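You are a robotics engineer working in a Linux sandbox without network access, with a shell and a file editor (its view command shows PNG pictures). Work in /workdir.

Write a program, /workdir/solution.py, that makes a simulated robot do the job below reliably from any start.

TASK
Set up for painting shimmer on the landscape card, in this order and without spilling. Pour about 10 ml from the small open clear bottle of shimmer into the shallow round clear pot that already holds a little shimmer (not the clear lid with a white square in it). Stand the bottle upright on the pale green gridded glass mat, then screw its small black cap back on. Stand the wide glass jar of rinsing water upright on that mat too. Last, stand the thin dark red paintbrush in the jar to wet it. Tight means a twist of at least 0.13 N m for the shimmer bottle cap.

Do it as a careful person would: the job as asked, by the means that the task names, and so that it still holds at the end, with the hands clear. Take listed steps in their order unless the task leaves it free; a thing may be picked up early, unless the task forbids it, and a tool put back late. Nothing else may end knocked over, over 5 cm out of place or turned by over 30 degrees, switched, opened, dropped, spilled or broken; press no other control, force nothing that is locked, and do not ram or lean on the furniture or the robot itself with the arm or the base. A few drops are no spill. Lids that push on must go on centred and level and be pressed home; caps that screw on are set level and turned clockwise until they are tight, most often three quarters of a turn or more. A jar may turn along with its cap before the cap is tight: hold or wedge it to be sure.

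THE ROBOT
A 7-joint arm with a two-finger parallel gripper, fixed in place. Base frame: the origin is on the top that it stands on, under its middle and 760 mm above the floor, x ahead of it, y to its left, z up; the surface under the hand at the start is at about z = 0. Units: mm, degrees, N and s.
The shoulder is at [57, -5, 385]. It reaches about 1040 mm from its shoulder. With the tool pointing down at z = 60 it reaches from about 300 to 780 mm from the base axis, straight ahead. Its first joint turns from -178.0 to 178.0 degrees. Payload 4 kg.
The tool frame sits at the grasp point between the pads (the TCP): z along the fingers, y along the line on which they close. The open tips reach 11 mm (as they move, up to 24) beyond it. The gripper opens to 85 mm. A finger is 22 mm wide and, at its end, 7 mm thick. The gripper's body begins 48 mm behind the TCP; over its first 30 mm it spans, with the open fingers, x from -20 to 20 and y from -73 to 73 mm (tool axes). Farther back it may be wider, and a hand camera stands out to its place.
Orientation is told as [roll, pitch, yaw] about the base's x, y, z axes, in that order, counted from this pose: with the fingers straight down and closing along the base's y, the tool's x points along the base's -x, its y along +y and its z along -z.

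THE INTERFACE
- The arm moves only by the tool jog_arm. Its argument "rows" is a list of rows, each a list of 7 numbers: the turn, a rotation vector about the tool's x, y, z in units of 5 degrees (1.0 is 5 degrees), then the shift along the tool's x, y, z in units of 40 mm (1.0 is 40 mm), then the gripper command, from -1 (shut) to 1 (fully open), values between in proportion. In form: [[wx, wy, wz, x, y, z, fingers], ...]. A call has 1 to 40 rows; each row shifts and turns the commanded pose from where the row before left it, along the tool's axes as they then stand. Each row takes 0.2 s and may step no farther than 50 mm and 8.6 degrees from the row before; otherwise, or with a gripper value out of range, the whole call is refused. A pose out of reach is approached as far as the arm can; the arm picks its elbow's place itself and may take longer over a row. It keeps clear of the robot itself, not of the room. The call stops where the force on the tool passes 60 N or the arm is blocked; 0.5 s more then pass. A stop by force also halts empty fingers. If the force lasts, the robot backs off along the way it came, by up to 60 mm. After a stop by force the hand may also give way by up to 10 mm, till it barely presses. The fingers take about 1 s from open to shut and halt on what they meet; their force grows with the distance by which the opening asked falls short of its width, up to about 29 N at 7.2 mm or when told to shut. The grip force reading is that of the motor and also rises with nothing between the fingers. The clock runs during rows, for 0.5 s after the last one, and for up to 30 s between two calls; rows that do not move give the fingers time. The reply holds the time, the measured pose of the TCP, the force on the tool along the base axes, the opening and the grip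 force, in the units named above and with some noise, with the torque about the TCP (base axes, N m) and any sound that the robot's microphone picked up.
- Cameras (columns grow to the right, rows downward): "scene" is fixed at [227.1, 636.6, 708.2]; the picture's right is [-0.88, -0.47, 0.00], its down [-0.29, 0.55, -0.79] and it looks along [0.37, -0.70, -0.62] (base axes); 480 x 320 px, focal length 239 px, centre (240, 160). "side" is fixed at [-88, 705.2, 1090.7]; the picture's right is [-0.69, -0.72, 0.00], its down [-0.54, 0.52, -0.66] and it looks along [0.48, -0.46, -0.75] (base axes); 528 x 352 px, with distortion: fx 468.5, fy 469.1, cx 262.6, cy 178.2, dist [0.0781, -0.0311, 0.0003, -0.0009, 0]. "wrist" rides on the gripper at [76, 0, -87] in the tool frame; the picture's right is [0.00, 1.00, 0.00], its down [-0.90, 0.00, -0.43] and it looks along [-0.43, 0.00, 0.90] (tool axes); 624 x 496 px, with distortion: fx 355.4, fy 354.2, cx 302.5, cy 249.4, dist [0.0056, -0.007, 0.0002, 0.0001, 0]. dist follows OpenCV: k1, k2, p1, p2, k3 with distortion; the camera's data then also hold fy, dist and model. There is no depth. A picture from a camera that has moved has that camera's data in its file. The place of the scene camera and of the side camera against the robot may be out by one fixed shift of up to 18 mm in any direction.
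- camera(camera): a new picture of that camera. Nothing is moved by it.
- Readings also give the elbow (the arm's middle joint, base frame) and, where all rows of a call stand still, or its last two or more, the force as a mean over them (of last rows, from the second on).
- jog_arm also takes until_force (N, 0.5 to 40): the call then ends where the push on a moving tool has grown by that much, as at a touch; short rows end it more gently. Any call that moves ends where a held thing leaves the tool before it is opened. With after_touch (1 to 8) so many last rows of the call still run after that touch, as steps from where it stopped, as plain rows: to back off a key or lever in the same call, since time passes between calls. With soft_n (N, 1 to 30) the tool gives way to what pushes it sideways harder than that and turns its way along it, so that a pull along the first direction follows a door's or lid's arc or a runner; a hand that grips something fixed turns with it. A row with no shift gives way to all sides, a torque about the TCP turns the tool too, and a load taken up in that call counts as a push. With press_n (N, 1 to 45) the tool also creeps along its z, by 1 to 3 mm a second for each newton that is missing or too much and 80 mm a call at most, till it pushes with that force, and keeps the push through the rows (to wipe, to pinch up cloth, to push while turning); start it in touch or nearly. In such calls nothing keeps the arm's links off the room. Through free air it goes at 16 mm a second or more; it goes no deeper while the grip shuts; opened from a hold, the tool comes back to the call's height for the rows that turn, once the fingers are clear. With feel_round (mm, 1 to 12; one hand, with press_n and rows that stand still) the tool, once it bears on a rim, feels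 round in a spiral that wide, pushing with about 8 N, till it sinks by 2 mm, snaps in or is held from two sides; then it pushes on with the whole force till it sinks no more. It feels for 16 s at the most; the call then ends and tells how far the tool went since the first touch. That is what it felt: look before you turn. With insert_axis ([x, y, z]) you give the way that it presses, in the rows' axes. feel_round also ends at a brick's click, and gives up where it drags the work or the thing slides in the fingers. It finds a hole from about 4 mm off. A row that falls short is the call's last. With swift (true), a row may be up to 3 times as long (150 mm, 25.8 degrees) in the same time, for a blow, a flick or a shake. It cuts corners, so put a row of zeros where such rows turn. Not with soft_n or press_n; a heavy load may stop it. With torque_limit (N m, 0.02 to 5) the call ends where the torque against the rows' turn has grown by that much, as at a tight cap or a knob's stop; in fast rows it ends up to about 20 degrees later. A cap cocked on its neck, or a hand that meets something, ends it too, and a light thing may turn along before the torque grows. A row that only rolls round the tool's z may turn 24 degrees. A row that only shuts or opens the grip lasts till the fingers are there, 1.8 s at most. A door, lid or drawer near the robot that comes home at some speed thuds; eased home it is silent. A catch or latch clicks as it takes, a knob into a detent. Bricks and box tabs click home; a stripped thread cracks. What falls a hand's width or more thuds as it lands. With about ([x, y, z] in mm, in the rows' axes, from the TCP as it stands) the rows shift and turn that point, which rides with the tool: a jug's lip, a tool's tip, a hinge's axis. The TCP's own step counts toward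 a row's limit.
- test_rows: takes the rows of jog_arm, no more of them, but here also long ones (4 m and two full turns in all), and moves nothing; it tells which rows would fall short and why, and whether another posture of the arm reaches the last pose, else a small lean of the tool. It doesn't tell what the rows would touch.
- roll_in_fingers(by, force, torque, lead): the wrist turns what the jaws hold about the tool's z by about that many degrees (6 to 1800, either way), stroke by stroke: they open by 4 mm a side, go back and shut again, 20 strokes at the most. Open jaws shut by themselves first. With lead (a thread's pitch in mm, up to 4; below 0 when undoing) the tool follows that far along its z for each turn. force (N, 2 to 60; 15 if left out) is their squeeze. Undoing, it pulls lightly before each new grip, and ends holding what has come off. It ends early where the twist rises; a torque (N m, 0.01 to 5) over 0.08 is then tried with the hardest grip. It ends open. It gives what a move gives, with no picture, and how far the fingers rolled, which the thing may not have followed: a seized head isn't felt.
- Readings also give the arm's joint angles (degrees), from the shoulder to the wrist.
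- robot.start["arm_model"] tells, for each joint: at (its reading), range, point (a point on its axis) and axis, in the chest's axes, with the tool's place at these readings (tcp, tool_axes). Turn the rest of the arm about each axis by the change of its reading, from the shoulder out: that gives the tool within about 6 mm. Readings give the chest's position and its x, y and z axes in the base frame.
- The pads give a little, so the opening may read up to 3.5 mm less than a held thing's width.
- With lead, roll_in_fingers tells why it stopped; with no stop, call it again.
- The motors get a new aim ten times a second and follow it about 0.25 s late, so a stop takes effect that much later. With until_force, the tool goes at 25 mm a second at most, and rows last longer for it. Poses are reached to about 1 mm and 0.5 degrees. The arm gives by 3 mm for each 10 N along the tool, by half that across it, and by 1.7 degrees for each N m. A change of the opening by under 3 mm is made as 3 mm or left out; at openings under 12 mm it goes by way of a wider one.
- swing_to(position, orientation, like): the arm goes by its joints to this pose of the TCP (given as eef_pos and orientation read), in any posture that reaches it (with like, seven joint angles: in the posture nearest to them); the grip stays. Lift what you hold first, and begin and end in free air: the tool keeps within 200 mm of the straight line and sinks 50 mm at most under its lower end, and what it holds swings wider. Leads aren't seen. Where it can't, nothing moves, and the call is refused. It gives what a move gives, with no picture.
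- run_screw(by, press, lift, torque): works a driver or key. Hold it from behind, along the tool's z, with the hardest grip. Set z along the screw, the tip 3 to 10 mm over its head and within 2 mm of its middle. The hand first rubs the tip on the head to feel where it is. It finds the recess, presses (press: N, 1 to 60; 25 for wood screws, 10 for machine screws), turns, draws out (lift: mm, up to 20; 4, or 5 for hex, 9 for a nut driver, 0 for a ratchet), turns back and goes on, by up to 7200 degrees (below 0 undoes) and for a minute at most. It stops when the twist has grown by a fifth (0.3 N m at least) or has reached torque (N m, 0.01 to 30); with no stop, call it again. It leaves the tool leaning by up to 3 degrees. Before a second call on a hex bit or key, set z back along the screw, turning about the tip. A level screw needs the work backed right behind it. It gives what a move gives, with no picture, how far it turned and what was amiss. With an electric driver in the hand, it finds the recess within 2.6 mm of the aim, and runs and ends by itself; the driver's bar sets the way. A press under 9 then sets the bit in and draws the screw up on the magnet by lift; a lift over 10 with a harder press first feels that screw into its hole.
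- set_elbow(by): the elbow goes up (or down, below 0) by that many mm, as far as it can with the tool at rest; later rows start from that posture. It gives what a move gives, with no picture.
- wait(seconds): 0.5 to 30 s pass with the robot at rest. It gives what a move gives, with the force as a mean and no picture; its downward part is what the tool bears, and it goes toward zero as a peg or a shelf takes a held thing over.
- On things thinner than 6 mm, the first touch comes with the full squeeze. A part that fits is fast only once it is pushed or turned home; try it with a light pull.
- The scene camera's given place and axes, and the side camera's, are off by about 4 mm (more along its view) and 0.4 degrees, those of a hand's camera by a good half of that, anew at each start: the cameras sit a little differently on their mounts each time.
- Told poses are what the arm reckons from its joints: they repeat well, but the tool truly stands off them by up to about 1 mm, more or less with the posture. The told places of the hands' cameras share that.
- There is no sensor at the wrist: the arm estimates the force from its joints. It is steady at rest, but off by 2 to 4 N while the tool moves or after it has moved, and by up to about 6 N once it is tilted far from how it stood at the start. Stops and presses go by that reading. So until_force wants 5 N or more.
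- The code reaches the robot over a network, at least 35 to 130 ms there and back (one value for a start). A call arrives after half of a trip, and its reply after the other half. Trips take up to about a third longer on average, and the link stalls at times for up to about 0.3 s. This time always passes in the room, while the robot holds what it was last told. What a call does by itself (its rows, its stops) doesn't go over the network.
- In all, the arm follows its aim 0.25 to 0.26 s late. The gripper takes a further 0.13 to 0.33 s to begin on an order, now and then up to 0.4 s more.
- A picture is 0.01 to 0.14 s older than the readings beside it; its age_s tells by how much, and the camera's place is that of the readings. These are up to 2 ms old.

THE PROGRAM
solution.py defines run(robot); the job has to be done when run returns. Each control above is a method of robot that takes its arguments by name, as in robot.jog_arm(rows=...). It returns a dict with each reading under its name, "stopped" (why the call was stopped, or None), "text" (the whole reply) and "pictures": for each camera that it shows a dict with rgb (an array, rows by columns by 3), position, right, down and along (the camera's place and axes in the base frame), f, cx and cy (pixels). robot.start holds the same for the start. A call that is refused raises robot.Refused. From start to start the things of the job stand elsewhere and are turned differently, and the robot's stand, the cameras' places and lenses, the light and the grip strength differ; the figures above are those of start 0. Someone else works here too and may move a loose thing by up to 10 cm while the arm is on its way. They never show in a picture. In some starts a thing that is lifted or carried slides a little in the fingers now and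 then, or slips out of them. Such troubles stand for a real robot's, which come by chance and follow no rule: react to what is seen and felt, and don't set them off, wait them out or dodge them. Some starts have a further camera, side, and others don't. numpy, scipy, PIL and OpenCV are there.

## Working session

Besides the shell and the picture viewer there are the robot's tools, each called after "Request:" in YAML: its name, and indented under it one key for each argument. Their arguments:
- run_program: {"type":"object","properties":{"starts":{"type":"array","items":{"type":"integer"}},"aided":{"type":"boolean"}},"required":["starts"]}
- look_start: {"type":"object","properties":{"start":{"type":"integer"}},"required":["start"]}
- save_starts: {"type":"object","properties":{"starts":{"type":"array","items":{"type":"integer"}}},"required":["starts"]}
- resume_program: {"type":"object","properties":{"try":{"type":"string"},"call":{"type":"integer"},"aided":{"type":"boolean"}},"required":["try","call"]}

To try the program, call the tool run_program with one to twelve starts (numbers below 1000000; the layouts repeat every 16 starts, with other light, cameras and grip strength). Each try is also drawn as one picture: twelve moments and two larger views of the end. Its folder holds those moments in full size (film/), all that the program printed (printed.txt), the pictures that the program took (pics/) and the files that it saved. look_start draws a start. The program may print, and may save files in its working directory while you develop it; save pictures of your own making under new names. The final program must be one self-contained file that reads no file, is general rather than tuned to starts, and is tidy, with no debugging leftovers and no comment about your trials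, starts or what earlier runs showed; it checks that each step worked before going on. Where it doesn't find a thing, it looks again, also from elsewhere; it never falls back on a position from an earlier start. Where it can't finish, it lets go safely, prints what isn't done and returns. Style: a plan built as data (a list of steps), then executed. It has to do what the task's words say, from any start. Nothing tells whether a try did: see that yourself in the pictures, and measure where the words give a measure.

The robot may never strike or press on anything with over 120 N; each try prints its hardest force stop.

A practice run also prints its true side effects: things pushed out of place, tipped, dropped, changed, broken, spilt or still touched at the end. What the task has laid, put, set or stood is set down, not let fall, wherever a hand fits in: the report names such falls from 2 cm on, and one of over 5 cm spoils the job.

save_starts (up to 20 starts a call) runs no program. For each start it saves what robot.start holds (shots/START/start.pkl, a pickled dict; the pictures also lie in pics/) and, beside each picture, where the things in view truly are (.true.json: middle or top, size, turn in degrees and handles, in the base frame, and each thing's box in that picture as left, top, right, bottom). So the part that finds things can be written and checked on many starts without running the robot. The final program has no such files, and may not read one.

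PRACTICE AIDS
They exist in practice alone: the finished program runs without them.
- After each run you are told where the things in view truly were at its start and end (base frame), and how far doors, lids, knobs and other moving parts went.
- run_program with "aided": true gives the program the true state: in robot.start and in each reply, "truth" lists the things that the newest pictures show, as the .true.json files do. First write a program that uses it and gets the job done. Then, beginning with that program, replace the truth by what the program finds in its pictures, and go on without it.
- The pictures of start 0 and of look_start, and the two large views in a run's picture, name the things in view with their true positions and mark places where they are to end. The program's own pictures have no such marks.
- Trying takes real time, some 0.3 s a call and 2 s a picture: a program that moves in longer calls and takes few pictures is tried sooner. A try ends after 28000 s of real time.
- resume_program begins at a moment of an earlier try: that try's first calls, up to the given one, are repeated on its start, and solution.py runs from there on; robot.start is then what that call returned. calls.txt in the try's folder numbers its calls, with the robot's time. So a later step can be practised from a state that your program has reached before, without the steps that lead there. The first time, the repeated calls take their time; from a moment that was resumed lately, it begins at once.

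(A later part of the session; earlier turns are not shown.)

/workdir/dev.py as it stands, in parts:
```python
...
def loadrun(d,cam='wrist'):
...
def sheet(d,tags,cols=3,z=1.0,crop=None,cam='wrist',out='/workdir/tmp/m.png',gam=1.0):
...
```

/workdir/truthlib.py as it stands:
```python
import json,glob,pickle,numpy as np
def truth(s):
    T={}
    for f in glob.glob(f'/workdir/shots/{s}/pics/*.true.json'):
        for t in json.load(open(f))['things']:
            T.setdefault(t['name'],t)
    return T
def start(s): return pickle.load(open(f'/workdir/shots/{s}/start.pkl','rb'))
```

```bash
cd /workdir && cat src/b_shots.py src/c_desk.py
```

```text
# ---------------------------------------------------------------- pictures

MAT_SIDE, MAT_TOP = 356.0, 5.0
LENS = np.array([76.0, 0.0, -87.0])
LENS_TILT = 25.4


def lattice(centre, half, cell, z=0.0):
    """A level square grid of points; rows run along y and columns along x."""
    ticks = cell * np.arange(-round(half / cell), round(half / cell) + 1)
    x, y = np.meshgrid(centre[0] + ticks, centre[1] + ticks)
    return np.dstack([x, y, np.full_like(x, z)])


def blurred(image, sigma):
    return cv2.GaussianBlur(np.asarray(image, np.float32), (0, 0), sigma)


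def disc(radius):
    return cv2.getStructuringElement(cv2.MORPH_ELLIPSE, (2 * round(radius) + 1,) * 2)


class Shot:
    """A picture with its camera. `tones` holds log brightness, green over red, and green over blue."""

    def __init__(self, picture, tool=None, gap=None):
        self.rgb = np.ascontiguousarray(picture["rgb"])
        self.told = frame(picture["position"], np.column_stack([picture[k] for k in ("right", "down", "along")]))
        self.camera, self.tool = self.told, tool
        self.focal = np.array([picture["f"], picture.get("fy", picture["f"])])
        self.middle = np.array([picture["cx"], picture["cy"]])
        self.dist = np.array(picture.get("dist", np.zeros(5)), float)
        red, green, blue = np.log(self.rgb.astype(np.float32) + 6).transpose(2, 0, 1)
        self.tones = np.dstack([(red + green + blue) / 3, green - red, green - blue])
        self.clear = np.ones(self.rgb.shape[:2], np.uint8)
        if tool is not None:
            for box in hand_boxes(gap)[:5]:
                self.hide(placed(tool, np.stack(np.meshgrid(*(box + [-3, 3])), -1).reshape(-1, 3)))

    @property
    def eye(self):
        return self.camera[:3, 3]

    def hide(self, points):
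        """Leaves out the part of the picture that these points enclose."""
        seen = (points - self.eye) @ self.camera[:3, :3]
        pixels = seen[:, :2] / np.maximum(seen[:, 2:], 2.0) * self.focal + self.middle
        cv2.fillConvexPoly(self.clear, cv2.convexHull(pixels.astype(np.int32)), 0)

    def sight(self, pixel):
        """The line of sight through a pixel, in the camera's axes."""
        bent = (np.asarray(pixel) - self.middle) / self.focal
        return unit(np.r_[cv2.undistortPoints(bent.reshape(1, 1, 2), np.eye(3), self.dist).ravel(), 1.0])

    def project(self, points):
        seen = (points - self.eye) @ self.camera[:3, :3]
        x, y = np.moveaxis(seen[..., :2] / np.maximum(seen[..., 2:], 1e-3), -1, 0)
        rr = np.minimum(x * x + y * y, 3.0)
        k1, k2, p1, p2, k3 = self.dist
        gain = 1 + rr * (k1 + rr * (k2 + rr * k3))
        bent = np.stack([x * gain + 2 * p1 * x * y + p2 * (rr + 2 * x * x),
                         y * gain + 2 * p2 * x * y + p1 * (rr + 2 * y * y)], -1)
        return np.where((rr < 3.0)[..., None], bent * self.focal + self.middle, -99.0)

    def sample(self, points, image=None):
        """The tones (or another image) at a 2D array of points, and which of them are in view."""
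        pixels = self.project(points).astype(np.float32)
        values = cv2.remap(self.tones if image is None else image, pixels, None, cv2.INTER_LINEAR,
                           borderMode=cv2.BORDER_REPLICATE)
        return values, cv2.remap(self.clear, pixels, None, cv2.INTER_NEAREST) > 0


@dataclass
class Mat:
    centre: np.ndarray
    heading: float

    def inside(self, points):
        """How far points lie within the mat's outline (below 0 outside)."""
        local = (np.asarray(points) - self.centre) @ turn(self.heading * UP)
        return MAT_SIDE / 2 - np.abs(local[..., :2]).max(-1)

    def floor(self, point):
        """Height of the surface under a point."""
        return MAT_TOP if self.inside(point) > 0 else 0.0


def find_mat(shots, around, reach):
    """The pale square on the dark desk, or None."""
    cell = 5.0
    grid = lattice(around, reach, cell, MAT_TOP)
    slopes, count = np.zeros(grid.shape[:2] + (2,), np.float32), np.zeros(grid.shape[:2], np.float32)
    for shot in shots:
        tones, seen = shot.sample(grid)
        seen = cv2.erode(seen.astype(np.uint8), disc(3))
        slope = np.dstack(np.gradient(blurred(tones[..., 0], 2.0))[::-1])
        slopes += seen[..., None] * slope / (np.linalg.norm(slope, axis=2, keepdims=True) + 0.06)
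        count += seen
    slopes /= np.maximum(count, 1)[..., None]
    half = int(0.72 * MAT_SIDE / cell)
    run = np.linspace(-0.45, 0.45, 64)[:, None] * MAT_SIDE
    best, found = 0.25, None
    for heading in np.arange(0.0, 90.0, 2.0):
        kernel = np.zeros((2 * half + 1, 2 * half + 1, 2), np.float32)
        for side in heading + np.arange(0, 360, 90):
            edge = np.rint((along(side) * MAT_SIDE / 2 + run * along(side + 90)) / cell).astype(int) + half
            np.add.at(kernel, (edge[:, 1], edge[:, 0]), -along(side)[:2] / (4 * len(run)))
        score = sum(cv2.filter2D(slopes[..., k], -1, kernel[..., k], borderType=cv2.BORDER_CONSTANT) for k in (0, 1))
        if score.max() > best:
            best, found = score.max(), Mat(grid.reshape(-1, 3)[score.argmax()], heading)
    return found


def viewing_poses(target, azimuth, slant, distance):
    """The two hand poses that show the target, clear of the fingers, from this far off along this line of sight."""
    eye = target - distance * (along(azimuth) * np.sin(np.radians(slant)) - UP * np.cos(np.radians(slant)))
    poses = [hand_pose(eye, azimuth + 180, LENS_TILT / 2 - slant), hand_pose(eye, azimuth, LENS_TILT / 2 + slant)]
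    return [pose @ frame(-LENS) for pose in poses]


def camera_mount(shots):
    """The correction to the wrist camera's told place that makes the sight lines to matched features meet."""
    sift = cv2.SIFT_create(1200, contrastThreshold=0.02, enable_precise_upscale=True)
    sights, looks = [], []
    for shot in shots:
        features, look = sift.detectAndCompute(cv2.cvtColor(shot.rgb, cv2.COLOR_RGB2GRAY), shot.clear)
        sights.append([shot.sight(feature.pt) for feature in features])
        looks.append(look)
    matches = [(i, j, sights[i][best.queryIdx], sights[j][best.trainIdx])
               for i, j in itertools.combinations([k for k, seen in enumerate(sights) if len(seen) > 1], 2)
               if np.linalg.norm(shots[i].eye - shots[j].eye) > 60
               for best, second in cv2.BFMatcher().knnMatch(looks[i], looks[j], k=2)
               if best.distance < 0.7 * second.distance]
    if len(matches) < 30:
        return np.eye(4)
    first, second, first_sight, second_sight = map(np.array, zip(*matches))
    told = np.array([shot.told for shot in shots])

    def crossings(fix):
        cameras = told @ frame(fix[:3], turn(fix[3:]))
        a = np.einsum("nij,nj->ni", cameras[first, :3, :3], first_sight)
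        b = np.einsum("nij,nj->ni", cameras[second, :3, :3], second_sight)
        base, normal = cameras[second, :3, 3] - cameras[first, :3, 3], np.cross(a, b)
        depth = (np.cross(base, b) * normal).sum(1) / (normal * normal).sum(1)
        return (base * unit(normal)).sum(1), cameras[first, 2, 3] + depth * a[:, 2]

    miss, height = crossings(np.zeros(6))
    sound = (np.abs(miss) < 15) & (height > -20) & (height < 100)
    fix = optimize.least_squares(lambda fix: np.r_[crossings(fix)[0][sound], fix[:3] / 2.5, fix[3:] / 0.25],
                                 np.zeros(6), loss="soft_l1").x
    return frame(fix[:3], turn(fix[3:]))
# ---------------------------------------------------------------- the desk and what stands on it

CELL = 4.0
LOW, TALLEST, CEILING = 24.0, 112.0, 510.0
STAND = np.array([[-115.0, -150.0, 0.0], [125.0, 220.0, 105.0]])


@dataclass(eq=False)
class Round:
    """An upright round thing of the job. `foot` is the middle of its base; `taper` lists (height, radius) pairs."""
    name: str
    radius: float
    height: float
    taper: tuple = ()
    foot: np.ndarray = None
    heading: float = 0.0

    @property
    def pose(self):
        return frame(self.foot, turn(self.heading * UP))

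    def radius_at(self, z):
        return np.interp(z, *zip((0, self.radius), *self.taper))

    def shell(self, margin=0.0):
        """Points on its surface, in its own frame."""
        ring = along(np.arange(0, 360, 15.0))
        return np.concatenate([(self.radius_at(z) + margin) * ring + z * UP for z in np.linspace(0, self.height + margin, 15)])

    def distance(self, points):
        return np.maximum(apart(points, self.foot) - self.radius, points[..., 2] - self.foot[2] - self.height)


@dataclass(eq=False)
class Brush:
    """`foot` is its middle as it lies, and `heading` leads from the bristles to the end of the handle."""
    name: str
    radius: float
    length: float
    foot: np.ndarray = None
    heading: float = 0.0

    @property
    def pose(self):
        return frame(self.foot + self.radius * UP, turn(self.heading * UP))

    def shell(self, margin=0.0):
        line = np.linspace(-1, 1, 19)[:, None] * [self.length / 2 + margin, 0, 0]
        return np.concatenate([line + [0, side * (self.radius + margin), 0] for side in (-1, 1)])

    def distance(self, points):
        local = placed(np.linalg.inv(self.pose), points)
        local[..., 0] -= np.clip(local[..., 0], -self.length / 2, self.length / 2)
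        return np.linalg.norm(local, axis=-1) - self.radius


class Desk:
    """The heights of what stands on the desk, and the desk's outline, beyond which there may be a wall."""

    def __init__(self, shots, mat, base):
        self.mat, self.base = mat, base
        self.grid = lattice(mat.centre, 680, CELL)
        self.inside = mat.inside(self.grid)
        views = [shot.sample(self.grid) for shot in shots]
        self.mat_tone, self.desk_tone = (np.median(np.concatenate([tones[seen & where] for tones, seen in views]), 0)
                                         for where in (self.inside > 15, np.abs(self.inside + 80) < 60))
        self.views = []
        for shot in shots:
            self.add(shot)
        parts, _ = ndimage.label(ndimage.binary_opening(self.bare, disc(2)) | (self.inside > -20))
        reach = (parts == parts[self.inside > 0][0]) | (apart(self.grid, base) < 400)
        top = cv2.fillConvexPoly(np.zeros(reach.shape, np.uint8), cv2.convexHull(np.argwhere(reach.T).astype(np.int32)), 1)
        self.depth = CELL * (ndimage.distance_transform_edt(top) - ndimage.distance_transform_edt(top == 0))
        self.heights = self.air = None

    def cell(self, points):
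        return (np.asarray(points)[..., :2] - self.grid[0, 0, :2]) / CELL

    def lookup(self, layer, points):
        column, row = np.moveaxis(np.clip(np.rint(self.cell(points)).astype(int), 0, len(self.grid) - 1), -1, 0)
        return layer[row, column]

    @property
    def bare(self):
        return np.any([bare for _, bare, _ in self.views], 0)

    def add(self, shot):
        """Notes where a picture shows the bare desk or mat."""
        tones, seen = shot.sample(self.grid, blurred(shot.tones, 1.5))
        from_desk, from_mat = tones - self.desk_tone, tones - self.mat_tone
        desk = (np.abs(from_desk[..., 1]) < 0.06) & (np.abs(from_desk[..., 2]) < 0.07)
        mat = (from_mat[..., 1] > -0.04) & (np.abs(from_mat[..., 2]) < 0.06)
        bare = ndimage.binary_opening(np.where(self.inside > -12, mat, desk) & seen, disc(1))
        self.views.append((shot.eye, bare, seen & ~bare))

    def carve(self, things):
        """Maps the space that no picture sees through. Where it hides no bare ground, it counts as low."""
        bare, own = self.bare, np.zeros(self.grid.shape[:2], bool)
        covered = ndimage.binary_dilation(~bare & (self.depth > 0), disc(1))
        kinds = []
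        for eye, free, hidden in self.views:
            explained = np.zeros(bare.shape, np.uint8)
            for thing in things:
                shell = placed(thing.pose, thing.shell(5))
                shadow = eye + (shell - eye) * eye[2] / (eye[2] - shell[:, 2:])
                cv2.fillConvexPoly(explained, cv2.convexHull(np.rint(self.cell(shadow)).astype(np.int32)), 1)
            telling = ndimage.binary_erosion(hidden & ~covered & (explained == 0), disc(1))
            kinds.append((free + 2 * telling).astype(np.uint8))
        for thing in things:
            own |= thing.distance(self.grid) < 6
        levels = np.arange(0.0, TALLEST + 40, CELL)
        self.heights, standing = np.zeros(bare.shape), ~bare & ~own & (self.depth > 0)
        for z in levels[levels <= TALLEST]:
            behind = []
            for (eye, _, _), kind in zip(self.views, kinds):
                scale, (x, y) = eye[2] / (eye[2] - z), self.cell(eye)
                stretch = np.array([[scale, 0, x * (1 - scale)], [0, scale, y * (1 - scale)]])
                behind.append(cv2.warpAffine(kind, stretch, kind.shape, flags=cv2.INTER_NEAREST | cv2.WARP_INVERSE_MAP))
            behind = np.array(behind)
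            standing &= ~(behind == 1).any(0)
            self.heights[standing & ((behind == 2).any(0) | ((z <= LOW) & (self.inside < -12)))] = z
        self.heights = ndimage.grey_opening(self.heights, 2)
        self.air = CELL * ndimage.distance_transform_edt(self.heights[..., None] < np.maximum(levels, 1)) - CELL / 2

    def clearance(self, points, things):
        """The least distance from these points to the wall, the robot's stand, the clutter and the things."""
        points = points.reshape(-1, 3)
        z, span = points[:, 2], self.mat.centre - self.base
        lane = self.base + np.clip((points - self.base) @ span / (span @ span), 0, 1)[:, None] * span
        gaps = [self.lookup(self.depth, points) - 4 - np.maximum(z - 60, 0) / 4,
                CEILING + 2 * np.maximum(380 - apart(points, lane), 0) - z,
                np.maximum(STAND[0] - points, points - STAND[1]).max(1), apart(points, self.base) - 110]
        low = points[z < TALLEST + 36]
        column, row = np.clip(np.rint(self.cell(low)).astype(int), 0, len(self.grid) - 1).T
        gaps.append(self.air[row, column, np.maximum(low[:, 2] / CELL, 0).astype(int)])
        gaps += [thing.distance(low) for thing in things]
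        return min(gap.min(initial=40.0) for gap in gaps)
```

```bash
cd /workdir && cat src/d_pilot.py src/f_job.py aided.py dev.py solution.py
```

```text
# ---------------------------------------------------------------- getting about

CRUISE = 170.0
WRIST_TO_TCP = 310.0
ROOM, MARGIN = 8.0, 4.0


class Pilot:
    """Takes the hand from place to place, changing the arm's posture in free air where that is needed."""

    def __init__(self, arm, bearing):
        self.arm, self.chain, self.bearing = arm, arm.chain, bearing
        self.desk, self.things = None, []

    def clearance(self, poses, gap, without=None, load=None):
        """How near the hand, with the points of a load, comes to anything at these poses."""
        if self.desk is None:
            return np.inf
        points = hand_points(round(gap)) if load is None else np.vstack([hand_points(round(gap)), load])
        poses = np.asarray(poses)
        points = points @ poses[:, :3, :3].transpose(0, 2, 1) + poses[:, None, :3, 3]
        return self.desk.clearance(points, [thing for thing in self.things if thing is not without and thing.foot is not None])

    def hub(self, pose):
        """The same attitude with the wrist drawn in and up, where the hand can swing freely."""
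        out, reach = along(self.bearing), WRIST_TO_TCP * pose[:3, 2]
        wrist = self.chain.foot + (380 + 0.8 * max(0.0, -reach @ out)) * out + 560 * UP
        return frame(wrist + reach, pose[:3, :3])

    def over(self, pose):
        """A pose at cruising height from which to come down to this one, drawn back if a wall is near."""
        choices = [raised(backed(pose, back), CRUISE) for back in (0, 40, 80)]
        return next((high for high in choices if self.clearance([high], 85) > 2 * MARGIN), pose)

    def way(self, goal, rate=None):
        """A way to the goal as (stops, posture to swing to first or None), or None.

        `rate` tells how much room postures at the goal have for what is to follow.
        """
        def rated(q, start, stops):
            path = route(start, stops)
            q, room = self.chain.follow(q, path, ROOM)
            live = room > ROOM
            if not live.any() or self.clearance(path, 85) < min(MARGIN, self.clearance([start], 85)):
                return np.zeros(len(q))
            if rate:
                room[live] = np.minimum(room[live], rate(q[live]))
            return room

        here, hub = self.arm.pose, self.hub(goal)
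        stops = [self.over(here), self.over(goal), goal]
        if rated(self.arm.joints[None], here, stops)[0] > ROOM:
            return stops, None
        postures = self.chain.postures(hub)
        room = rated(postures, hub, stops[1:])
        if not (room > ROOM).any():
            return None
        merit = np.minimum(room, 25) - np.abs(postures - self.arm.joints).max(1) / 60
        return stops[1:], postures[np.argmax(np.where(room > ROOM, merit, -99))]

    def take(self, way):
        stops, posture = way
        if posture is not None:
            self.arm.jog(route(self.arm.aim, [self.over(self.arm.pose), self.hub(self.arm.pose)]))
            self.arm.swing(self.hub(stops[-1]), posture)
        self.arm.move(*stops)

    def visit(self, goals):
        """Goes to the first of these poses that can be reached, by preference without a change of posture."""
        ways = [way for way in (self.way(goal) for goal in goals if self.clearance([goal], 85) > 3 * MARGIN) if way]
        if ways:
            self.take(min(ways, key=lambda way: way[1] is not None))
        return bool(ways)
# ---------------------------------------------------------------- handling

STANDOFF = 85.0
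LIFTS = (20.0, 36.0, 55.0, 90.0, 130.0)


class Bench:
    """The robot at the desk: it looks for things, takes them up and sets them down."""

    def __init__(self, robot):
        self.robot, self.arm = robot, Arm(robot)
        self.pilot = Pilot(self.arm, heading_of(self.arm.pose[:3, 3] - self.arm.chain.foot))
        self.bottle = Round("shimmer bottle", 18.5, 74.0, ((51.5, 18.5), (61.5, 9.2)))
        self.cap = Round("cap", 13.0, 14.0)
        self.pot = Round("shimmer pot", 33.0, 19.0)
        self.jar = Round("rinsing jar", 35.0, 74.0)
        self.brush = Brush("red paintbrush", 2.5, 178.0)
        self.pilot.things = [self.bottle, self.cap, self.pot, self.jar, self.brush]
        self.mount, self.desk = np.eye(4), None
        self.held, self.grasp = None, None

    def shoot(self):
        shot = Shot(self.robot.camera(camera="wrist")["pictures"]["wrist"], self.arm.pose, self.arm.gap)
        shot.camera = shot.told @ self.mount
        return shot

    def views(self, sights, most=None):
        """Pictures along those of the lines of sight (target, azimuth, slant, distance) that the hand can take."""
        shots = (self.shoot() for sight in sights if self.pilot.visit(viewing_poses(*sight)))
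        return list(itertools.islice(shots, most))

    def survey(self):
        base = self.arm.chain.foot
        shots = [Shot(picture, *((self.arm.pose, self.arm.gap) if name == "wrist" else ()))
                 for name, picture in self.robot.start["pictures"].items()]
        mat = find_mat(shots, base, 900)
        if mat is None:
            mat = find_mat(self.views([(base + 520 * along(bearing), bearing, 15, 520) for bearing in (0, 35, 70, -35)]), base, 900)
        if mat is None:
            raise Trouble("the mat is not in sight")
        bearing = self.pilot.bearing = heading_of(mat.centre - base)
        sights = [(mat.centre, bearing + swing, slant, distance) for swing, slant, distance in ((-110, 20, 400), (0, 15, 300), (110, 20, 400))]
        around = [(mat.centre + 380 * along(azimuth), azimuth, 28, 480) for azimuth in bearing + np.arange(135, -181, -45)]
        shots = self.views(sights + [sight for sight in around if apart(sight[0], base) > 200])
        self.mount = camera_mount(shots)
        for shot in shots:
            shot.camera = shot.told @ self.mount
        mat = find_mat(shots, mat.centre, 400)
        if mat is None:
            raise Trouble("the mat is not in sight")
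        self.desk = Desk(shots, mat, base)
        for thing in self.pilot.things:
            self.spot(thing, shots, mat.centre, 600)
        self.chart()
        self.pilot.desk = self.desk

    def chart(self):
        self.desk.carve([thing for thing in self.pilot.things if thing.foot is not None and thing is not self.held])

    def close_views(self, thing, count=2):
        target = thing.foot + thing.radius * UP
        inward = heading_of(thing.foot - self.desk.mat.centre) if self.desk.mat.inside(thing.foot) < -20 else self.pilot.bearing
        slant = 38 if isinstance(thing, Round) and thing.height > 50 else 18
        return self.views([(target, inward + swing, slant, distance)
                           for distance in (250, 330) for swing in (-50, 50, 0, -25, 25, -90, 90)], count)

    def find(self, thing):
        """Looks closely at a thing where it was last seen, and farther afield if it is gone."""
        for _ in range(3):
            if thing.foot is not None:
                shots = self.close_views(thing)
                if self.spot(thing, shots, thing.foot, 30):
                    if self.desk.mat.inside(thing.foot) < 0:
                        for shot in shots:
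                            self.desk.add(shot)
                    self.chart()
                    return shots
            raise Trouble("search not written")
        raise Trouble(f"the {thing.name} is not in sight")

    def errands(self, thing, start, grasp, goals):
        """Stops that carry a thing, as low as is safe, to each of the goals (a list of its poses) that is clear."""
        load, gap = placed(grasp, thing.shell()), 2 * thing.radius
        for goal in goals:
            stops = [pose @ np.linalg.inv(grasp) for pose in goal]
            if self.pilot.clearance(route(stops[0], stops), gap, thing) < MARGIN:
                continue
            for lift in LIFTS:
                carry = [shifted(start, lift * UP), raised(stops[0], start[2, 3] + lift), stops[0]]
                if self.pilot.clearance(route(carry[0], carry, 20), gap, thing, load) > 2.5 * MARGIN:
                    yield carry[:2] + stops
                    break

    def fetch(self, thing, grips, opening, goals):
        """Takes hold of a thing with the first grip (in its own frame, with a heading) that serves one of the goals."""
        for _ in range(4):
            shots = self.find(thing)
            grip, way = self.plan_grip(thing, grips(), opening, goals)
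            planned = thing.foot
            self.pilot.take(way)
            if not self.spot(thing, [self.shoot()], planned, 8):
                continue
            grip = thing.pose @ grip
            self.arm.grip(opening)
            self.arm.move(backed(grip, 25))
            if self.arm.jog(route(self.arm.aim, [grip], 5), until_force=10):
                self.arm.move(backed(grip, STANDOFF))
                continue
            return shots, grip
        raise Trouble(f"the {thing.name} could not be taken")

    def shut_on(self, thing):
        self.arm.grip(0)
        self.held, self.grasp = thing, np.linalg.inv(self.arm.pose) @ thing.pose
        self.grasp[1, 3] = 0.0
        self.check_hold()

    def check_hold(self):
        if not self.held.radius < self.arm.gap < 2 * self.held.radius + 4:
            raise Setback(f"the {self.held.name} is not in the fingers")

    def plan_grip(self, thing, grips, opening, goals):
        chain = self.arm.chain
        for need in (3 * MARGIN, MARGIN, 0.0):
            for thing.heading, grip in grips:
                hand = thing.pose @ grip
                approach = route(backed(hand, STANDOFF), [hand], 12)
                if self.pilot.clearance(approach, opening, thing) < need or not len(chain.postures(hand)):
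                    continue
                paths = [np.concatenate([approach[3::3], route(hand, stops)])
                         for stops in itertools.islice(self.errands(thing, hand, np.linalg.inv(grip), goals()), 12)]
                way = paths and self.pilot.way(backed(hand, STANDOFF),
                                               lambda q: np.max([chain.follow(q, path, ROOM)[1] for path in paths], 0))
                if way:
                    return grip, way
        raise Trouble(f"there is no safe grip on the {thing.name}")

    def carry(self, goals):
        """Carries the held thing to the start of the first goal that the arm can work through; gives that goal."""
        start, options = self.arm.pose, []
        for stops in self.errands(self.held, start, self.grasp, goals):
            options.append((self.arm.chain.follow(self.arm.joints[None], route(start, stops), -5)[1][0], stops))
            if options[-1][0] > 1.5 * ROOM:
                break
        room, stops = max(options, key=lambda option: option[0], default=(-90, None))
        if room < -5:
            raise Setback(f"there is no safe way for the {self.held.name}")
        self.arm.move(stops[0], step=6)
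        self.check_hold()
        self.arm.move(*stops[1:3], step=16, swivel=5)
        self.check_hold()
        return [stop @ self.grasp for stop in stops[2:]]

    def tool_for(self, pose):
        """The tool pose that puts the held thing at this pose."""
        return pose @ np.linalg.inv(self.grasp)

    def places(self, thing, near):
        """Free spots on the mat for a round thing, the best first."""
        desk = self.desk
        cells = desk.grid[desk.inside > thing.radius + 10]
        busy = ndimage.binary_closing(ndimage.binary_opening(~desk.bare & (desk.inside > 0), disc(2)), disc(4))
        others = [other for other in self.pilot.things if other is not thing and other.foot is not None]
        slack = np.min([desk.lookup(CELL * ndimage.distance_transform_edt(~busy), cells),
                        *(other.distance(at_level(cells, other.foot[2])) - 6 for other in others)], 0) - thing.radius
        merit = np.minimum(slack, 30) + np.minimum(desk.mat.inside(cells) - thing.radius, 25) - apart(cells, near) / 25
        merit -= np.maximum(np.abs(apart(cells, desk.base) - 500) - 100, 0) / 4
        for other in others:
            if other.name != "shimmer pot":
                merit -= np.maximum(thing.radius + 105 - apart(cells, other.foot), 0)
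        merit[slack < 4] = -np.inf
        for _ in range(5):
            if np.isfinite(merit.max()):
                best = cells[merit.argmax()]
                merit[apart(cells, best) < 50] = -np.inf
                yield at_height(best, MAT_TOP)

    def stands(self, thing, near):
        """Goals that stand a thing on the mat, turning it as little as will do."""
        for place in self.places(thing, near):
            for swing in (0, 30, -30, 60, -60, 100, -100):
                pose = frame(place, turn((thing.heading + swing) * UP))
                yield [shifted(pose, LIFTS[0] * UP), pose]

    def set_down(self, pose, opening):
        thing = self.held
        if not self.arm.feel(self.tool_for(shifted(pose, -6 * UP))):
            raise Setback(f"the {thing.name} did not meet the surface")
        self.check_hold()
        thing.foot = at_height((self.arm.pose @ self.grasp)[:3, 3], pose[2, 3])
        self.let_go(opening)

    def let_go(self, opening):
        self.arm.grip(opening)
        self.held = None
        self.arm.move(backed(self.arm.pose, STANDOFF), step=15)
        self.arm.grip(85)


def at_level(points, z):
    return np.column_stack([points[:, :2], np.full(len(points), z)])


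def side_grips(thing, base, height, leans):
    """Leaning grips round an upright thing, from the robot's side first."""
    outward = heading_of(thing.foot - base)
    choices = sorted(itertools.product(range(-120, 121, 10), enumerate(leans)), key=lambda c: abs(c[0]) + 25 * c[1][0])
    return [(outward + swing, hand_pose(height * UP, 0.0, lean)) for swing, (_, lean) in choices]


def top_grips(thing, base):
    outward = heading_of(thing.foot - base)
    return [(outward + swing, hand_pose((fingertip(2 * thing.radius) + 2.5) * UP, 0.0)) for swing in (0, 180, 60, -60, 120, -120)]


def pouring_pose(bottle, pot, heading, tilt):
    """The bottle tilted towards a heading, with its lip over the pot and its side just clear of the rim."""
    pose = frame(pot.foot - 6 * along(heading), turn(heading * UP) @ turn([0, tilt, 0]))
    pose = pose @ frame([-bottle.radius_at(bottle.height), 0, -bottle.height])
    shell = placed(pose, bottle.shell())
    under = pot.foot[2] + pot.height * (apart(shell, pot.foot) < pot.radius + 8)
    return shifted(pose, (np.max(under - shell[:, 2]) + 11) * UP)


def brush_pose(brush, jar, heading, lean, tip):
    """The brush with its bristles at `tip` (ahead, up) from the jar's foot, leaning towards the heading."""
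    pose = frame(jar.foot + tip[0] * along(heading) + tip[1] * UP, turn(heading * UP) @ turn([0, lean - 90, 0]))
    return pose @ frame([brush.length / 2, 0, 0])
from dev import *
NAMES={'shimmer bottle':'shimmer bottle','cap':'shimmer bottle cap','shimmer pot':'clear shimmer pot','rinsing jar':'rinsing jar','red paintbrush':'fine red paintbrush'}
class Aided(Bench):
    tag='s'
    def shoot(self):
        self.robot.tag=self.tag; return super().shoot()
    def spot(self,thing,shots,around,reach):
        t=self.robot.truth.get(NAMES[thing.name])
        if t is None: return False
        f=self.robot.at(NAMES[thing.name])
        if apart(f,around)>reach:
            print('MOVED',thing.name,around,f); thing.foot=f; return reach>10
        f[2]=self.desk.mat.floor(f); thing.foot=f
        if isinstance(thing,Brush): thing.heading=t['yaw']+180
        return True
"development helpers: loads src parts, logs calls, saves pictures"
import glob,pickle,time,sys,os
for _f in sorted(glob.glob('/workdir/src/*.py')): exec(compile(open(_f).read(),_f,'exec'),globals())
class Spy:
    def __init__(s,robot,verbose=True):
        s._r=robot; s.start=robot.start; s.Refused=robot.Refused; s.n=0; s.last=robot.start; s.verbose=verbose; s.tag=''; s.truth={}
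        s.note(robot.start)
    def note(s,l):
        for t in l.get('truth') or []: s.truth[t['name']]=t
    def __getattr__(s,name):
        def f(**k):
            l=getattr(s._r,name)(**k); s.n+=1; s.note(l)
            if name=='camera':
                c=k['camera']; pic=dict(l['pictures'][c]); pic.pop('rgb')
                pickle.dump(dict(pic=pic,reading={a:b for a,b in s.last.items() if a in('eef_pos','orientation','finger_gap','time','joint angles')},truth=l.get('truth'),tag=s.tag),open(f'{s.n:03d}_{c}.pkl','wb'))
                if s.verbose: print(f'#{s.n} camera {c} {s.tag}')
            elif 'eef_pos' in l:
                s.last=l
                extra=[x for x in l['text'].split('\n') if not x.startswith(('time','eef','orient','wrist_f','moment','finger_gap','grip_f','joint','elbow','chest'))]
                if s.verbose: print(f'#{s.n}',name,{a:b for a,b in k.items() if a not in('rows','position','orientation','like')} or '',len(k.get('rows',[])),'t',l['time'],l['eef_pos'],l['orientation'],'F',l['wrist_force'],'M',l['moment'],'gap',l['finger_gap'],l['grip_force'],'q',[round(x) for x in l['joint angles']],*extra)
            elif s.verbose: print(f'#{s.n}',name,l['text'][:300])
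            return l
        return f
    def pic(s,tag,cam='wrist'):
        s.tag=tag; l=s.camera(camera=cam); s.tag=''; return l
    def at(s,name):
        t=s.truth[name]; return np.array([*t['centre'][:2],t['foot_top_z'][0]],float)
    def show(s,*names):
        for n in names:
            t=s.truth.get(n); print('   TRUTH',n,t and (t['centre'],t['yaw'],t['tilt'],t['foot_top_z'],{k:v for k,v in t.items() if k not in('name','centre','size','yaw','tilt','foot_top_z')}))
def loadrun(d,cam='wrist'):
    out=[]
    pngs=sorted(glob.glob(f'{d}/pics/*_{cam}.png'),key=lambda f:int(os.path.basename(f).split('_')[0]))
    pk=sorted(glob.glob(f'{d}/*_{cam}.pkl')); pngs=pngs[len(pngs)-len(pk):]
    for f,png in zip(pk,pngs):
        x=pickle.load(open(f,'rb')); x['n']=int(os.path.basename(f).split('_')[0])
        x['pic']['rgb']=cv2.imread(png)[...,::-1].copy()
        r=x['reading']; x['pose']=frame(r['eef_pos'],Rotation.from_euler('xyz',r['orientation'],degrees=True).as_matrix()@FINGERS_DOWN)
        x['T']={t['name']:t for t in x['truth'] or []}
        out.append(x)
    return out

def sheet(d,tags,cols=3,z=1.0,crop=None,cam='wrist',out='/workdir/tmp/m.png',gam=1.0):
    from mont import mont
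    if os.path.exists(out): os.remove(out)
    L=loadrun(d,cam); ims=[]
    for t in tags:
        for x in L:
            if x['tag']==t or x['n']==t:
                i=x['pic']['rgb'][...,::-1]
                if crop: i=i[crop[1]:crop[3],crop[0]:crop[2]]
                i=cv2.resize((255*(i/255.)**gam).astype(np.uint8),None,fx=z,fy=z,interpolation=cv2.INTER_CUBIC if z>=1 else cv2.INTER_AREA)
                cv2.putText(i,f"{x['n']} {x['tag']}",(4,14),0,.5,(0,255,255)); ims.append(i)
    mont(ims,out,cols)
def crops(d,tags,name,half=45,out='/workdir/tmp/m.png',cols=4,px=440,gam=0.8,dz=0,show=True):
    "crops round a true thing, scaled alike"
    from cam0 import View as V
    from mont import mont
    ims=[]
    for x in loadrun(d) if isinstance(d,str) else d:
        if (tags is None or x['tag'] in tags or x['n'] in tags) and name in x['T']:
            v=V(x['pic']); c=np.array(x['T'][name]['centre'])+dz*UP; w=unit(c-v.o); rt=unit(np.cross(w,UP)) if abs(w[2])<.97 else v.A[0]; dn=np.cross(w,rt)
            a,b=np.meshgrid(np.linspace(-half,half,px),np.linspace(-half,half,px))
            i=(255*(v.sample(c+a[...,None]*rt+b[...,None]*dn)/255.)**gam).astype(np.uint8)[...,::-1].copy()
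            cv2.putText(i,f"{x['n']} {x['tag']}",(4,14),0,.5,(0,255,255)); ims.append(i)
    if show: mont(ims,out,cols)
    return ims
import sys
sys.path.insert(0,'/workdir')
from aided import *
from truthlib import start
def run(robot):
    robot.start.setdefault('arm_model',start(3)['arm_model'])
    r=Spy(robot,False); a=Arm(r); a.opening=0
    r.pic('x')
    b=r.at('shimmer bottle')
    h=heading_of(a.pose[:3,0])
    P=lambda z,dh=0:hand_pose(at_height(b,z),h+dh)
    def log(tag,pic=True):
        R=a.reading; s=''
        if pic:
            r.pic(tag); B=r.truth['shimmer bottle']; C=r.truth['shimmer bottle cap']; s=(B['centre'][:2],B['yaw'],B['tilt'],'rel',wrap(C['yaw']-B['yaw']),C['foot_top_z'])
        print(tag,R['eef_pos'],R['orientation'],R['wrist_force'],round(a.joints[6]),R['finger_gap'],*s,(R['stopped'] or '')[:40],*[l for l in R['text'].split('\n') if 'sound' in l or 'hear' in l])
    a.move(P(126,125),P(126,250)); h+=250
    a.move(P(110)); a.feel(P(85),6); log('touch')
    a.press(12,160); log('12'); a.press(12,160); log('12')
    a.press(1); a.bearing_down=0; log('unload')
    p=a.pose[:3,3]; h=heading_of(a.pose[:3,0]); a.grip(45)
    a.move(hand_pose(p,h+150),hand_pose(p,h+310)); a.grip(0); log('shut')
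    for n,t in ((10,70),(10,30),(20,40),(20,30),(30,40),(30,30)): a.press(n,t,4); log(str(n))
    a.press(1); a.bearing_down=0; log('unload'); a.grip(45)
    b=r.at('shimmer bottle'); h=heading_of(a.pose[:3,0])
    a.move(P(115),P(115,100),P(115,200)); h+=200; a.grip(4); a.feel(P(98)); log('top')
    for n,t in ((20,0),(35,0),(35,40),(45,40),(45,40)): a.press(n,t,4); log(str(n))
    a.press(20); a.press(1); log('unload'); a.move(backed(a.aim,40)); log('up')
```

```bash
cd /workdir && cat truthlib.py t_lev.py t_desk.py mont.py cam0.py; ls runs; ls shots; cat runs/009_start3/solution.py 2>/dev/null | head -80; ls runs/009_start3 | head -80
```

```text
import json,glob,pickle,numpy as np
def truth(s):
    T={}
    for f in glob.glob(f'/workdir/shots/{s}/pics/*.true.json'):
        for t in json.load(open(f))['things']:
            T.setdefault(t['name'],t)
    return T
def start(s): return pickle.load(open(f'/workdir/shots/{s}/start.pkl','rb'))
from dev import *
from mont import mont
def load(d):
    L=loadrun(d); S=[Shot(x['pic'],x['pose'],x['reading']['finger_gap']) for x in L]
    M=camera_mount([s for s,x in zip(S,L) if x['tag']=='s'] or S[:10])
    T={}
    for s,x in zip(S,L):
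        s.camera=s.told@M; s.tag=x['tag']; s.n=x['n']; T={**T,**x['T']}; s.T=T; s.reading=x['reading']
    return S
def foot(s,n):
    t=s.T[n]; return np.array([*t['centre'][:2],t['foot_top_z'][0]],float)
def crop(s,c,half=45,px=450,rings=(),chan=None,gam=.8):
    w=unit(c-s.eye); rt=unit(np.cross(w,UP)); dn=np.cross(w,rt)
    a,b=np.meshgrid(np.linspace(-half,half,px),np.linspace(-half,half,px)); P=c+a[...,None]*rt+b[...,None]*dn
    pix=s.project(P).astype(np.float32)
    if chan is None: im=(255*(cv2.remap(s.rgb,pix,None,cv2.INTER_CUBIC)/255.)**gam).astype(np.uint8)[...,::-1].copy()
    else: im=cv2.applyColorMap(np.clip((cv2.remap(blurred(s.tones[...,1],.7),pix,None,cv2.INTER_CUBIC)+.08)/.3*255,0,255).astype(np.uint8),cv2.COLORMAP_TURBO)
    for f,r,z,col in rings:
        Q=f+z*UP+r*along(np.arange(0,360,12.)); d=Q-s.eye; Q=s.eye+d*(((c-s.eye)@w)/(d@w))[:,None]-c
        for q in Q: cv2.circle(im,(int((q@rt/half+1)/2*(px-1)+.5),int((q@dn/half+1)/2*(px-1)+.5)),1,col,-1)
    cv2.putText(im,f'{s.n} {s.tag}',(4,14),0,.5,(0,255,255)); return im
if __name__=='__main__':
    S=load(sys.argv[1]); ims=[]; ns=[int(x) for x in sys.argv[2].split(',')]
    for ch in (None,1):
      for s in S:
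        if s.n in ns:
            f=foot(s,'shimmer bottle'); ims.append(crop(s,f+37*UP,42,300 if len(ns)>4 else 440,[(f,18,0,(0,0,255)),(f,17,44 if f[2]<3 else 34,(255,0,0)),(f,9.2,74,(0,255,0))] if ch else [],ch))
    mont(ims,'tmp/m.png',len(ns))
from dev import *
from truthlib import *
from mont import mont
def shots_of(d,tags=None):
    L=[x for x in loadrun(d) if tags is None or x['tag'].startswith(tags)]
    return [Shot(x['pic'],x['pose'],x['reading']['finger_gap']) for x in L],L
def show(D,T={},z=2):
    im=cv2.applyColorMap((D.heights/TALLEST*255).astype(np.uint8),cv2.COLORMAP_TURBO); b=D.bare
    im[(D.heights==0)&b]=(0,0,0); im[(D.heights==0)&~b]=(70,70,70); im[D.depth<=0]=(150,150,150)
    im=cv2.resize(im,None,fx=z,fy=z,interpolation=cv2.INTER_NEAREST)
    for n,t in T.items():
        if 'size' in t and t['foot_top_z'][1]>20 and t['foot_top_z'][0]<10:
            c=(D.cell(t['centre'])+.5)*z; cv2.circle(im,tuple(c.astype(int)),int(t['size'][0]/2/CELL*z),(255,255,255),1); cv2.putText(im,str(int(t['foot_top_z'][1])),tuple(c.astype(int)+10),0,.35,(255,255,255))
    return im
def true_things(T):
    at=lambda n:np.array([*T[n]['centre'][:2],T[n]['foot_top_z'][0]],float)
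    return [Round("bottle",18.5,74,(),at('shimmer bottle')),Round('jar',35,74,(),at('rinsing jar')),Round('pot',33,19,(),at('clear shimmer pot')),Round('cap',13,14,(),at('shimmer bottle cap')),Brush('brush',2.5,178,at('fine red paintbrush'),T['fine red paintbrush']['yaw'])]
if __name__=='__main__':
  ims=[]
  for d in ('runs/008_start0','runs/008_start3'):
    S,L=shots_of(d,('mat','ring')); t=time.time(); M=camera_mount(S)
    for s in S: s.camera=s.told@M
    mat=find_mat(S,[400,200],600); print(mat,time.time()-t)
    T={}
    for x in L: T.update(x['T'])
    D=Desk(S,mat,np.array([60.,0,0])); print(time.time()-t,D.mat_tone,D.desk_tone)
    D.carve(true_things(T)); print(time.time()-t)
    ims.append(show(D,T,3)[100:,:900])
  mont(ims,'tmp/m.png',2)
  for s in range(16): print(s,truth(s)['fine red paintbrush'])
import cv2,numpy as np,sys
def mont(files,out,cols=3,z=1.0,crop=None):
    ims=[cv2.imread(f) if isinstance(f,str) else f for f in files]
    if crop: ims=[i[crop[1]:crop[3],crop[0]:crop[2]] for i in ims]
    ims=[cv2.resize(i,None,fx=z,fy=z,interpolation=cv2.INTER_CUBIC if z>=1 else cv2.INTER_AREA) for i in ims]
    h=max(i.shape[0] for i in ims);w=max(i.shape[1] for i in ims)
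    rows=-(-len(ims)//cols); M=np.zeros((h*rows,w*cols,3),np.uint8)
    for k,i in enumerate(ims): M[k//cols*h:k//cols*h+i.shape[0],k%cols*w:k%cols*w+i.shape[1]]=i
    cv2.imwrite(out,M)
if __name__=='__main__':
    crop=[int(x) for x in sys.argv[4].split(',')] if ',' in sys.argv[4] else None
    mont(sys.argv[5 if crop else 4:],sys.argv[1],int(sys.argv[2]),float(sys.argv[3]),crop)
import numpy as np,cv2,pickle
class View:
    def __init__(s,p):
        s.rgb=np.asarray(p['rgb']); s.o=np.array(p['position'],float)
        s.A=np.array([p['right'],p['down'],p['along']],float)
        s.f=np.array([p['f'],p.get('fy',p['f'])]); s.c=np.array([p['cx'],p['cy']])-0.0
        s.k=np.array(p.get('dist',np.zeros(5)),float)
    def px(s,P):
        q=(np.asarray(P,float)-s.o)@s.A.T
        x,y=q[...,0]/q[...,2],q[...,1]/q[...,2]; r=x*x+y*y; k1,k2,p1,p2,k3=s.k
        g=1+r*(k1+r*(k2+r*k3))
        return np.stack([x*g+2*p1*x*y+p2*(r+2*x*x),y*g+p1*(r+2*y*y)+2*p2*x*y],-1)*s.f+s.c
    def sample(s,P,img=None,interp=cv2.INTER_CUBIC):
        u=s.px(P).astype(np.float32)
        return cv2.remap(s.rgb if img is None else img,u[...,0],u[...,1],interp)
def load(f):
    d=pickle.load(open(f,'rb')); v=View(d['pic']); v.d=d; return v
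def side_view(v,c,w=25,z0=-5,z1=82,k=10,gam=0.6,grid=5):
    d=np.array([c[0]-v.o[0],c[1]-v.o[1],0]);d/=np.linalg.norm(d);u=np.array([d[1],-d[0],0])
    a,z=np.meshgrid(np.arange(-w,w,1/k),np.arange(z1,z0,-1/k))
    P=np.array([c[0],c[1],0])+a[...,None]*u+z[...,None]*[0,0,1]
    im=(255*(v.sample(P)/255.)**gam).astype(np.uint8)[...,::-1].copy()
    for zz in range(0,int(z1),grid):
        y=int((z1-zz)*k); cv2.line(im,(0,y),(25,y),(0,255,255)); cv2.putText(im,str(zz),(26,y+4),0,.4,(0,255,255))
        for aa in range(-int(w)//grid*grid,int(w),grid): cv2.circle(im,(int((aa+w)*k),y),1,(0,0,255),-1)
    return im
002_start1
003_start1
004_start1
005_start1
006_start17
008_start0
008_start3
009_start3
010_start3
011_start3
012_start3
013_start3
014_start3
015_start3
016_start3
0
1
10
11
12
13
14
15
2
3
32
33
34
35
36
37
38
39
4
40
41
42
43
44
45
46
47
48
49
5
50
51
6
7
8
9
import sys
sys.path.insert(0,'/workdir')
from aided import *
def run(robot):
    r=Spy(robot); B=Aided(r); a=B.arm; base=a.chain.foot
    t0=time.time(); B.survey(); print('survey',time.time()-t0)
    b,pot,cap=B.bottle,B.pot,B.cap
    def pours():
        out=heading_of(pot.foot-base)
        for h in sorted(out+np.arange(-150,151,30),key=lambda h:abs(wrap(h-b.heading))):
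            yield [pouring_pose(b,pot,h,t) for t in (0,30,55,75,92)]
    B.tag='b'; B.fetch(b,lambda:side_grips(b,base,32,(55,45,63)),65,pours)
    B.shut_on(b); B.tag='bh'; B.shoot()
    goal=B.carry(pours()); h=heading_of(goal[0][:3,0]); B.shoot()
    P=lambda t:B.tool_for(pouring_pose(b,pot,h,t))
    a.move(P(30),P(50),P(62),swivel=4); B.tag='p62'; B.shoot()
    for t in (66,68,70,72,74,76,78,80):
        a.move(P(t),swivel=1); B.tag=f'p{t}a'; B.shoot(); r.show('shimmer bottle')
        if t>=72: a.wait(3); B.tag=f'p{t}b'; B.shoot()
    a.move(P(62),P(50),P(30),P(0),swivel=4); B.tag='bh2'; B.shoot()
    b.heading=h
    goal=B.carry(B.stands(b,pot.foot)); B.set_down(goal[-1],70)
    B.tag='b2'; B.shoot(); B.find(b); r.show('shimmer bottle')
    def caps():
        for s in (0,60,-60,120,-120):
            yield [frame(b.foot+95*UP,turn((cap.heading+s)*UP))]
    B.tag='c'; B.fetch(cap,lambda:top_grips(cap,base),50,caps); B.shut_on(cap); B.tag='ch'; B.shoot()
    B.carry(caps()); B.shoot(); r.show('shimmer bottle','shimmer bottle cap')
    print('\n'*10)
002_wrist.pkl
006_wrist.pkl
008_wrist.pkl
010_wrist.pkl
012_wrist.pkl
014_wrist.pkl
018_wrist.pkl
020_wrist.pkl
022_wrist.pkl
024_wrist.pkl
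026_wrist.pkl
028_wrist.pkl
032_wrist.pkl
037_wrist.pkl
040_wrist.pkl
042_wrist.pkl
044_wrist.pkl
046_wrist.pkl
048_wrist.pkl
050_wrist.pkl
052_wrist.pkl
054_wrist.pkl
056_wrist.pkl
058_wrist.pkl
060_wrist.pkl
062_wrist.pkl
064_wrist.pkl
066_wrist.pkl
068_wrist.pkl
070_wrist.pkl
077_wrist.pkl
079_wrist.pkl
081_wrist.pkl
085_wrist.pkl
087_wrist.pkl
089_wrist.pkl
094_wrist.pkl
097_wrist.pkl
calls.txt
film
film.png
pics
printed.txt
solution.py
```

View /workdir/start0/pics/000_wrist.png

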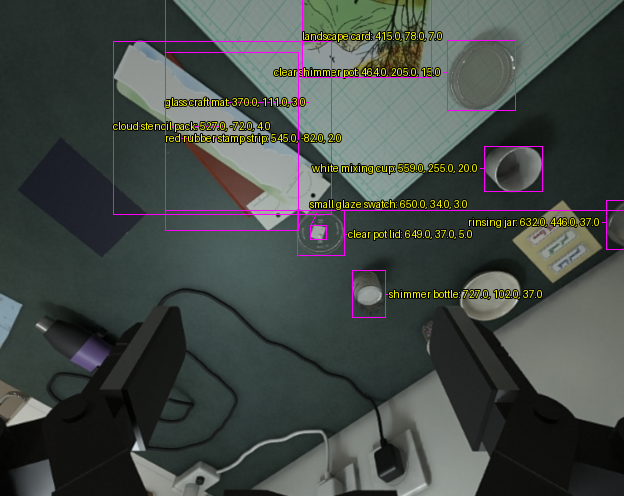

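```bash
cd /workdir && python -c "
from dev import *
L=loadrun('runs/009_start3')
print([(x['n'],x['tag']) for x in L])
sheet('runs/009_start3',[32,37,40,56,68,70],3,1.0,crop=(100,60,520,460),gam=.75)
"
```

```text
[(2, 's'), (6, 's'), (8, 's'), (10, 's'), (12, 's'), (14, 's'), (18, 's'), (20, 's'), (22, 's'), (24, 's'), (26, 'b'), (28, 'b'), (32, 'b'), (37, 'bh'), (40, 'bh'), (42, 'p62'), (44, 'p66a'), (46, 'p68a'), (48, 'p70a'), (50, 'p72a'), (52, 'p72b'), (54, 'p74a'), (56, 'p74b'), (58, 'p76a'), (60, 'p76b'), (62, 'p78a'), (64, 'p78b'), (66, 'p80a'), (68, 'p80b'), (70, 'bh2'), (77, 'b2'), (79, 'b2'), (81, 'b2'), (85, 'c'), (87, 'c'), (89, 'c'), (94, 'ch'), (97, 'ch')]
```

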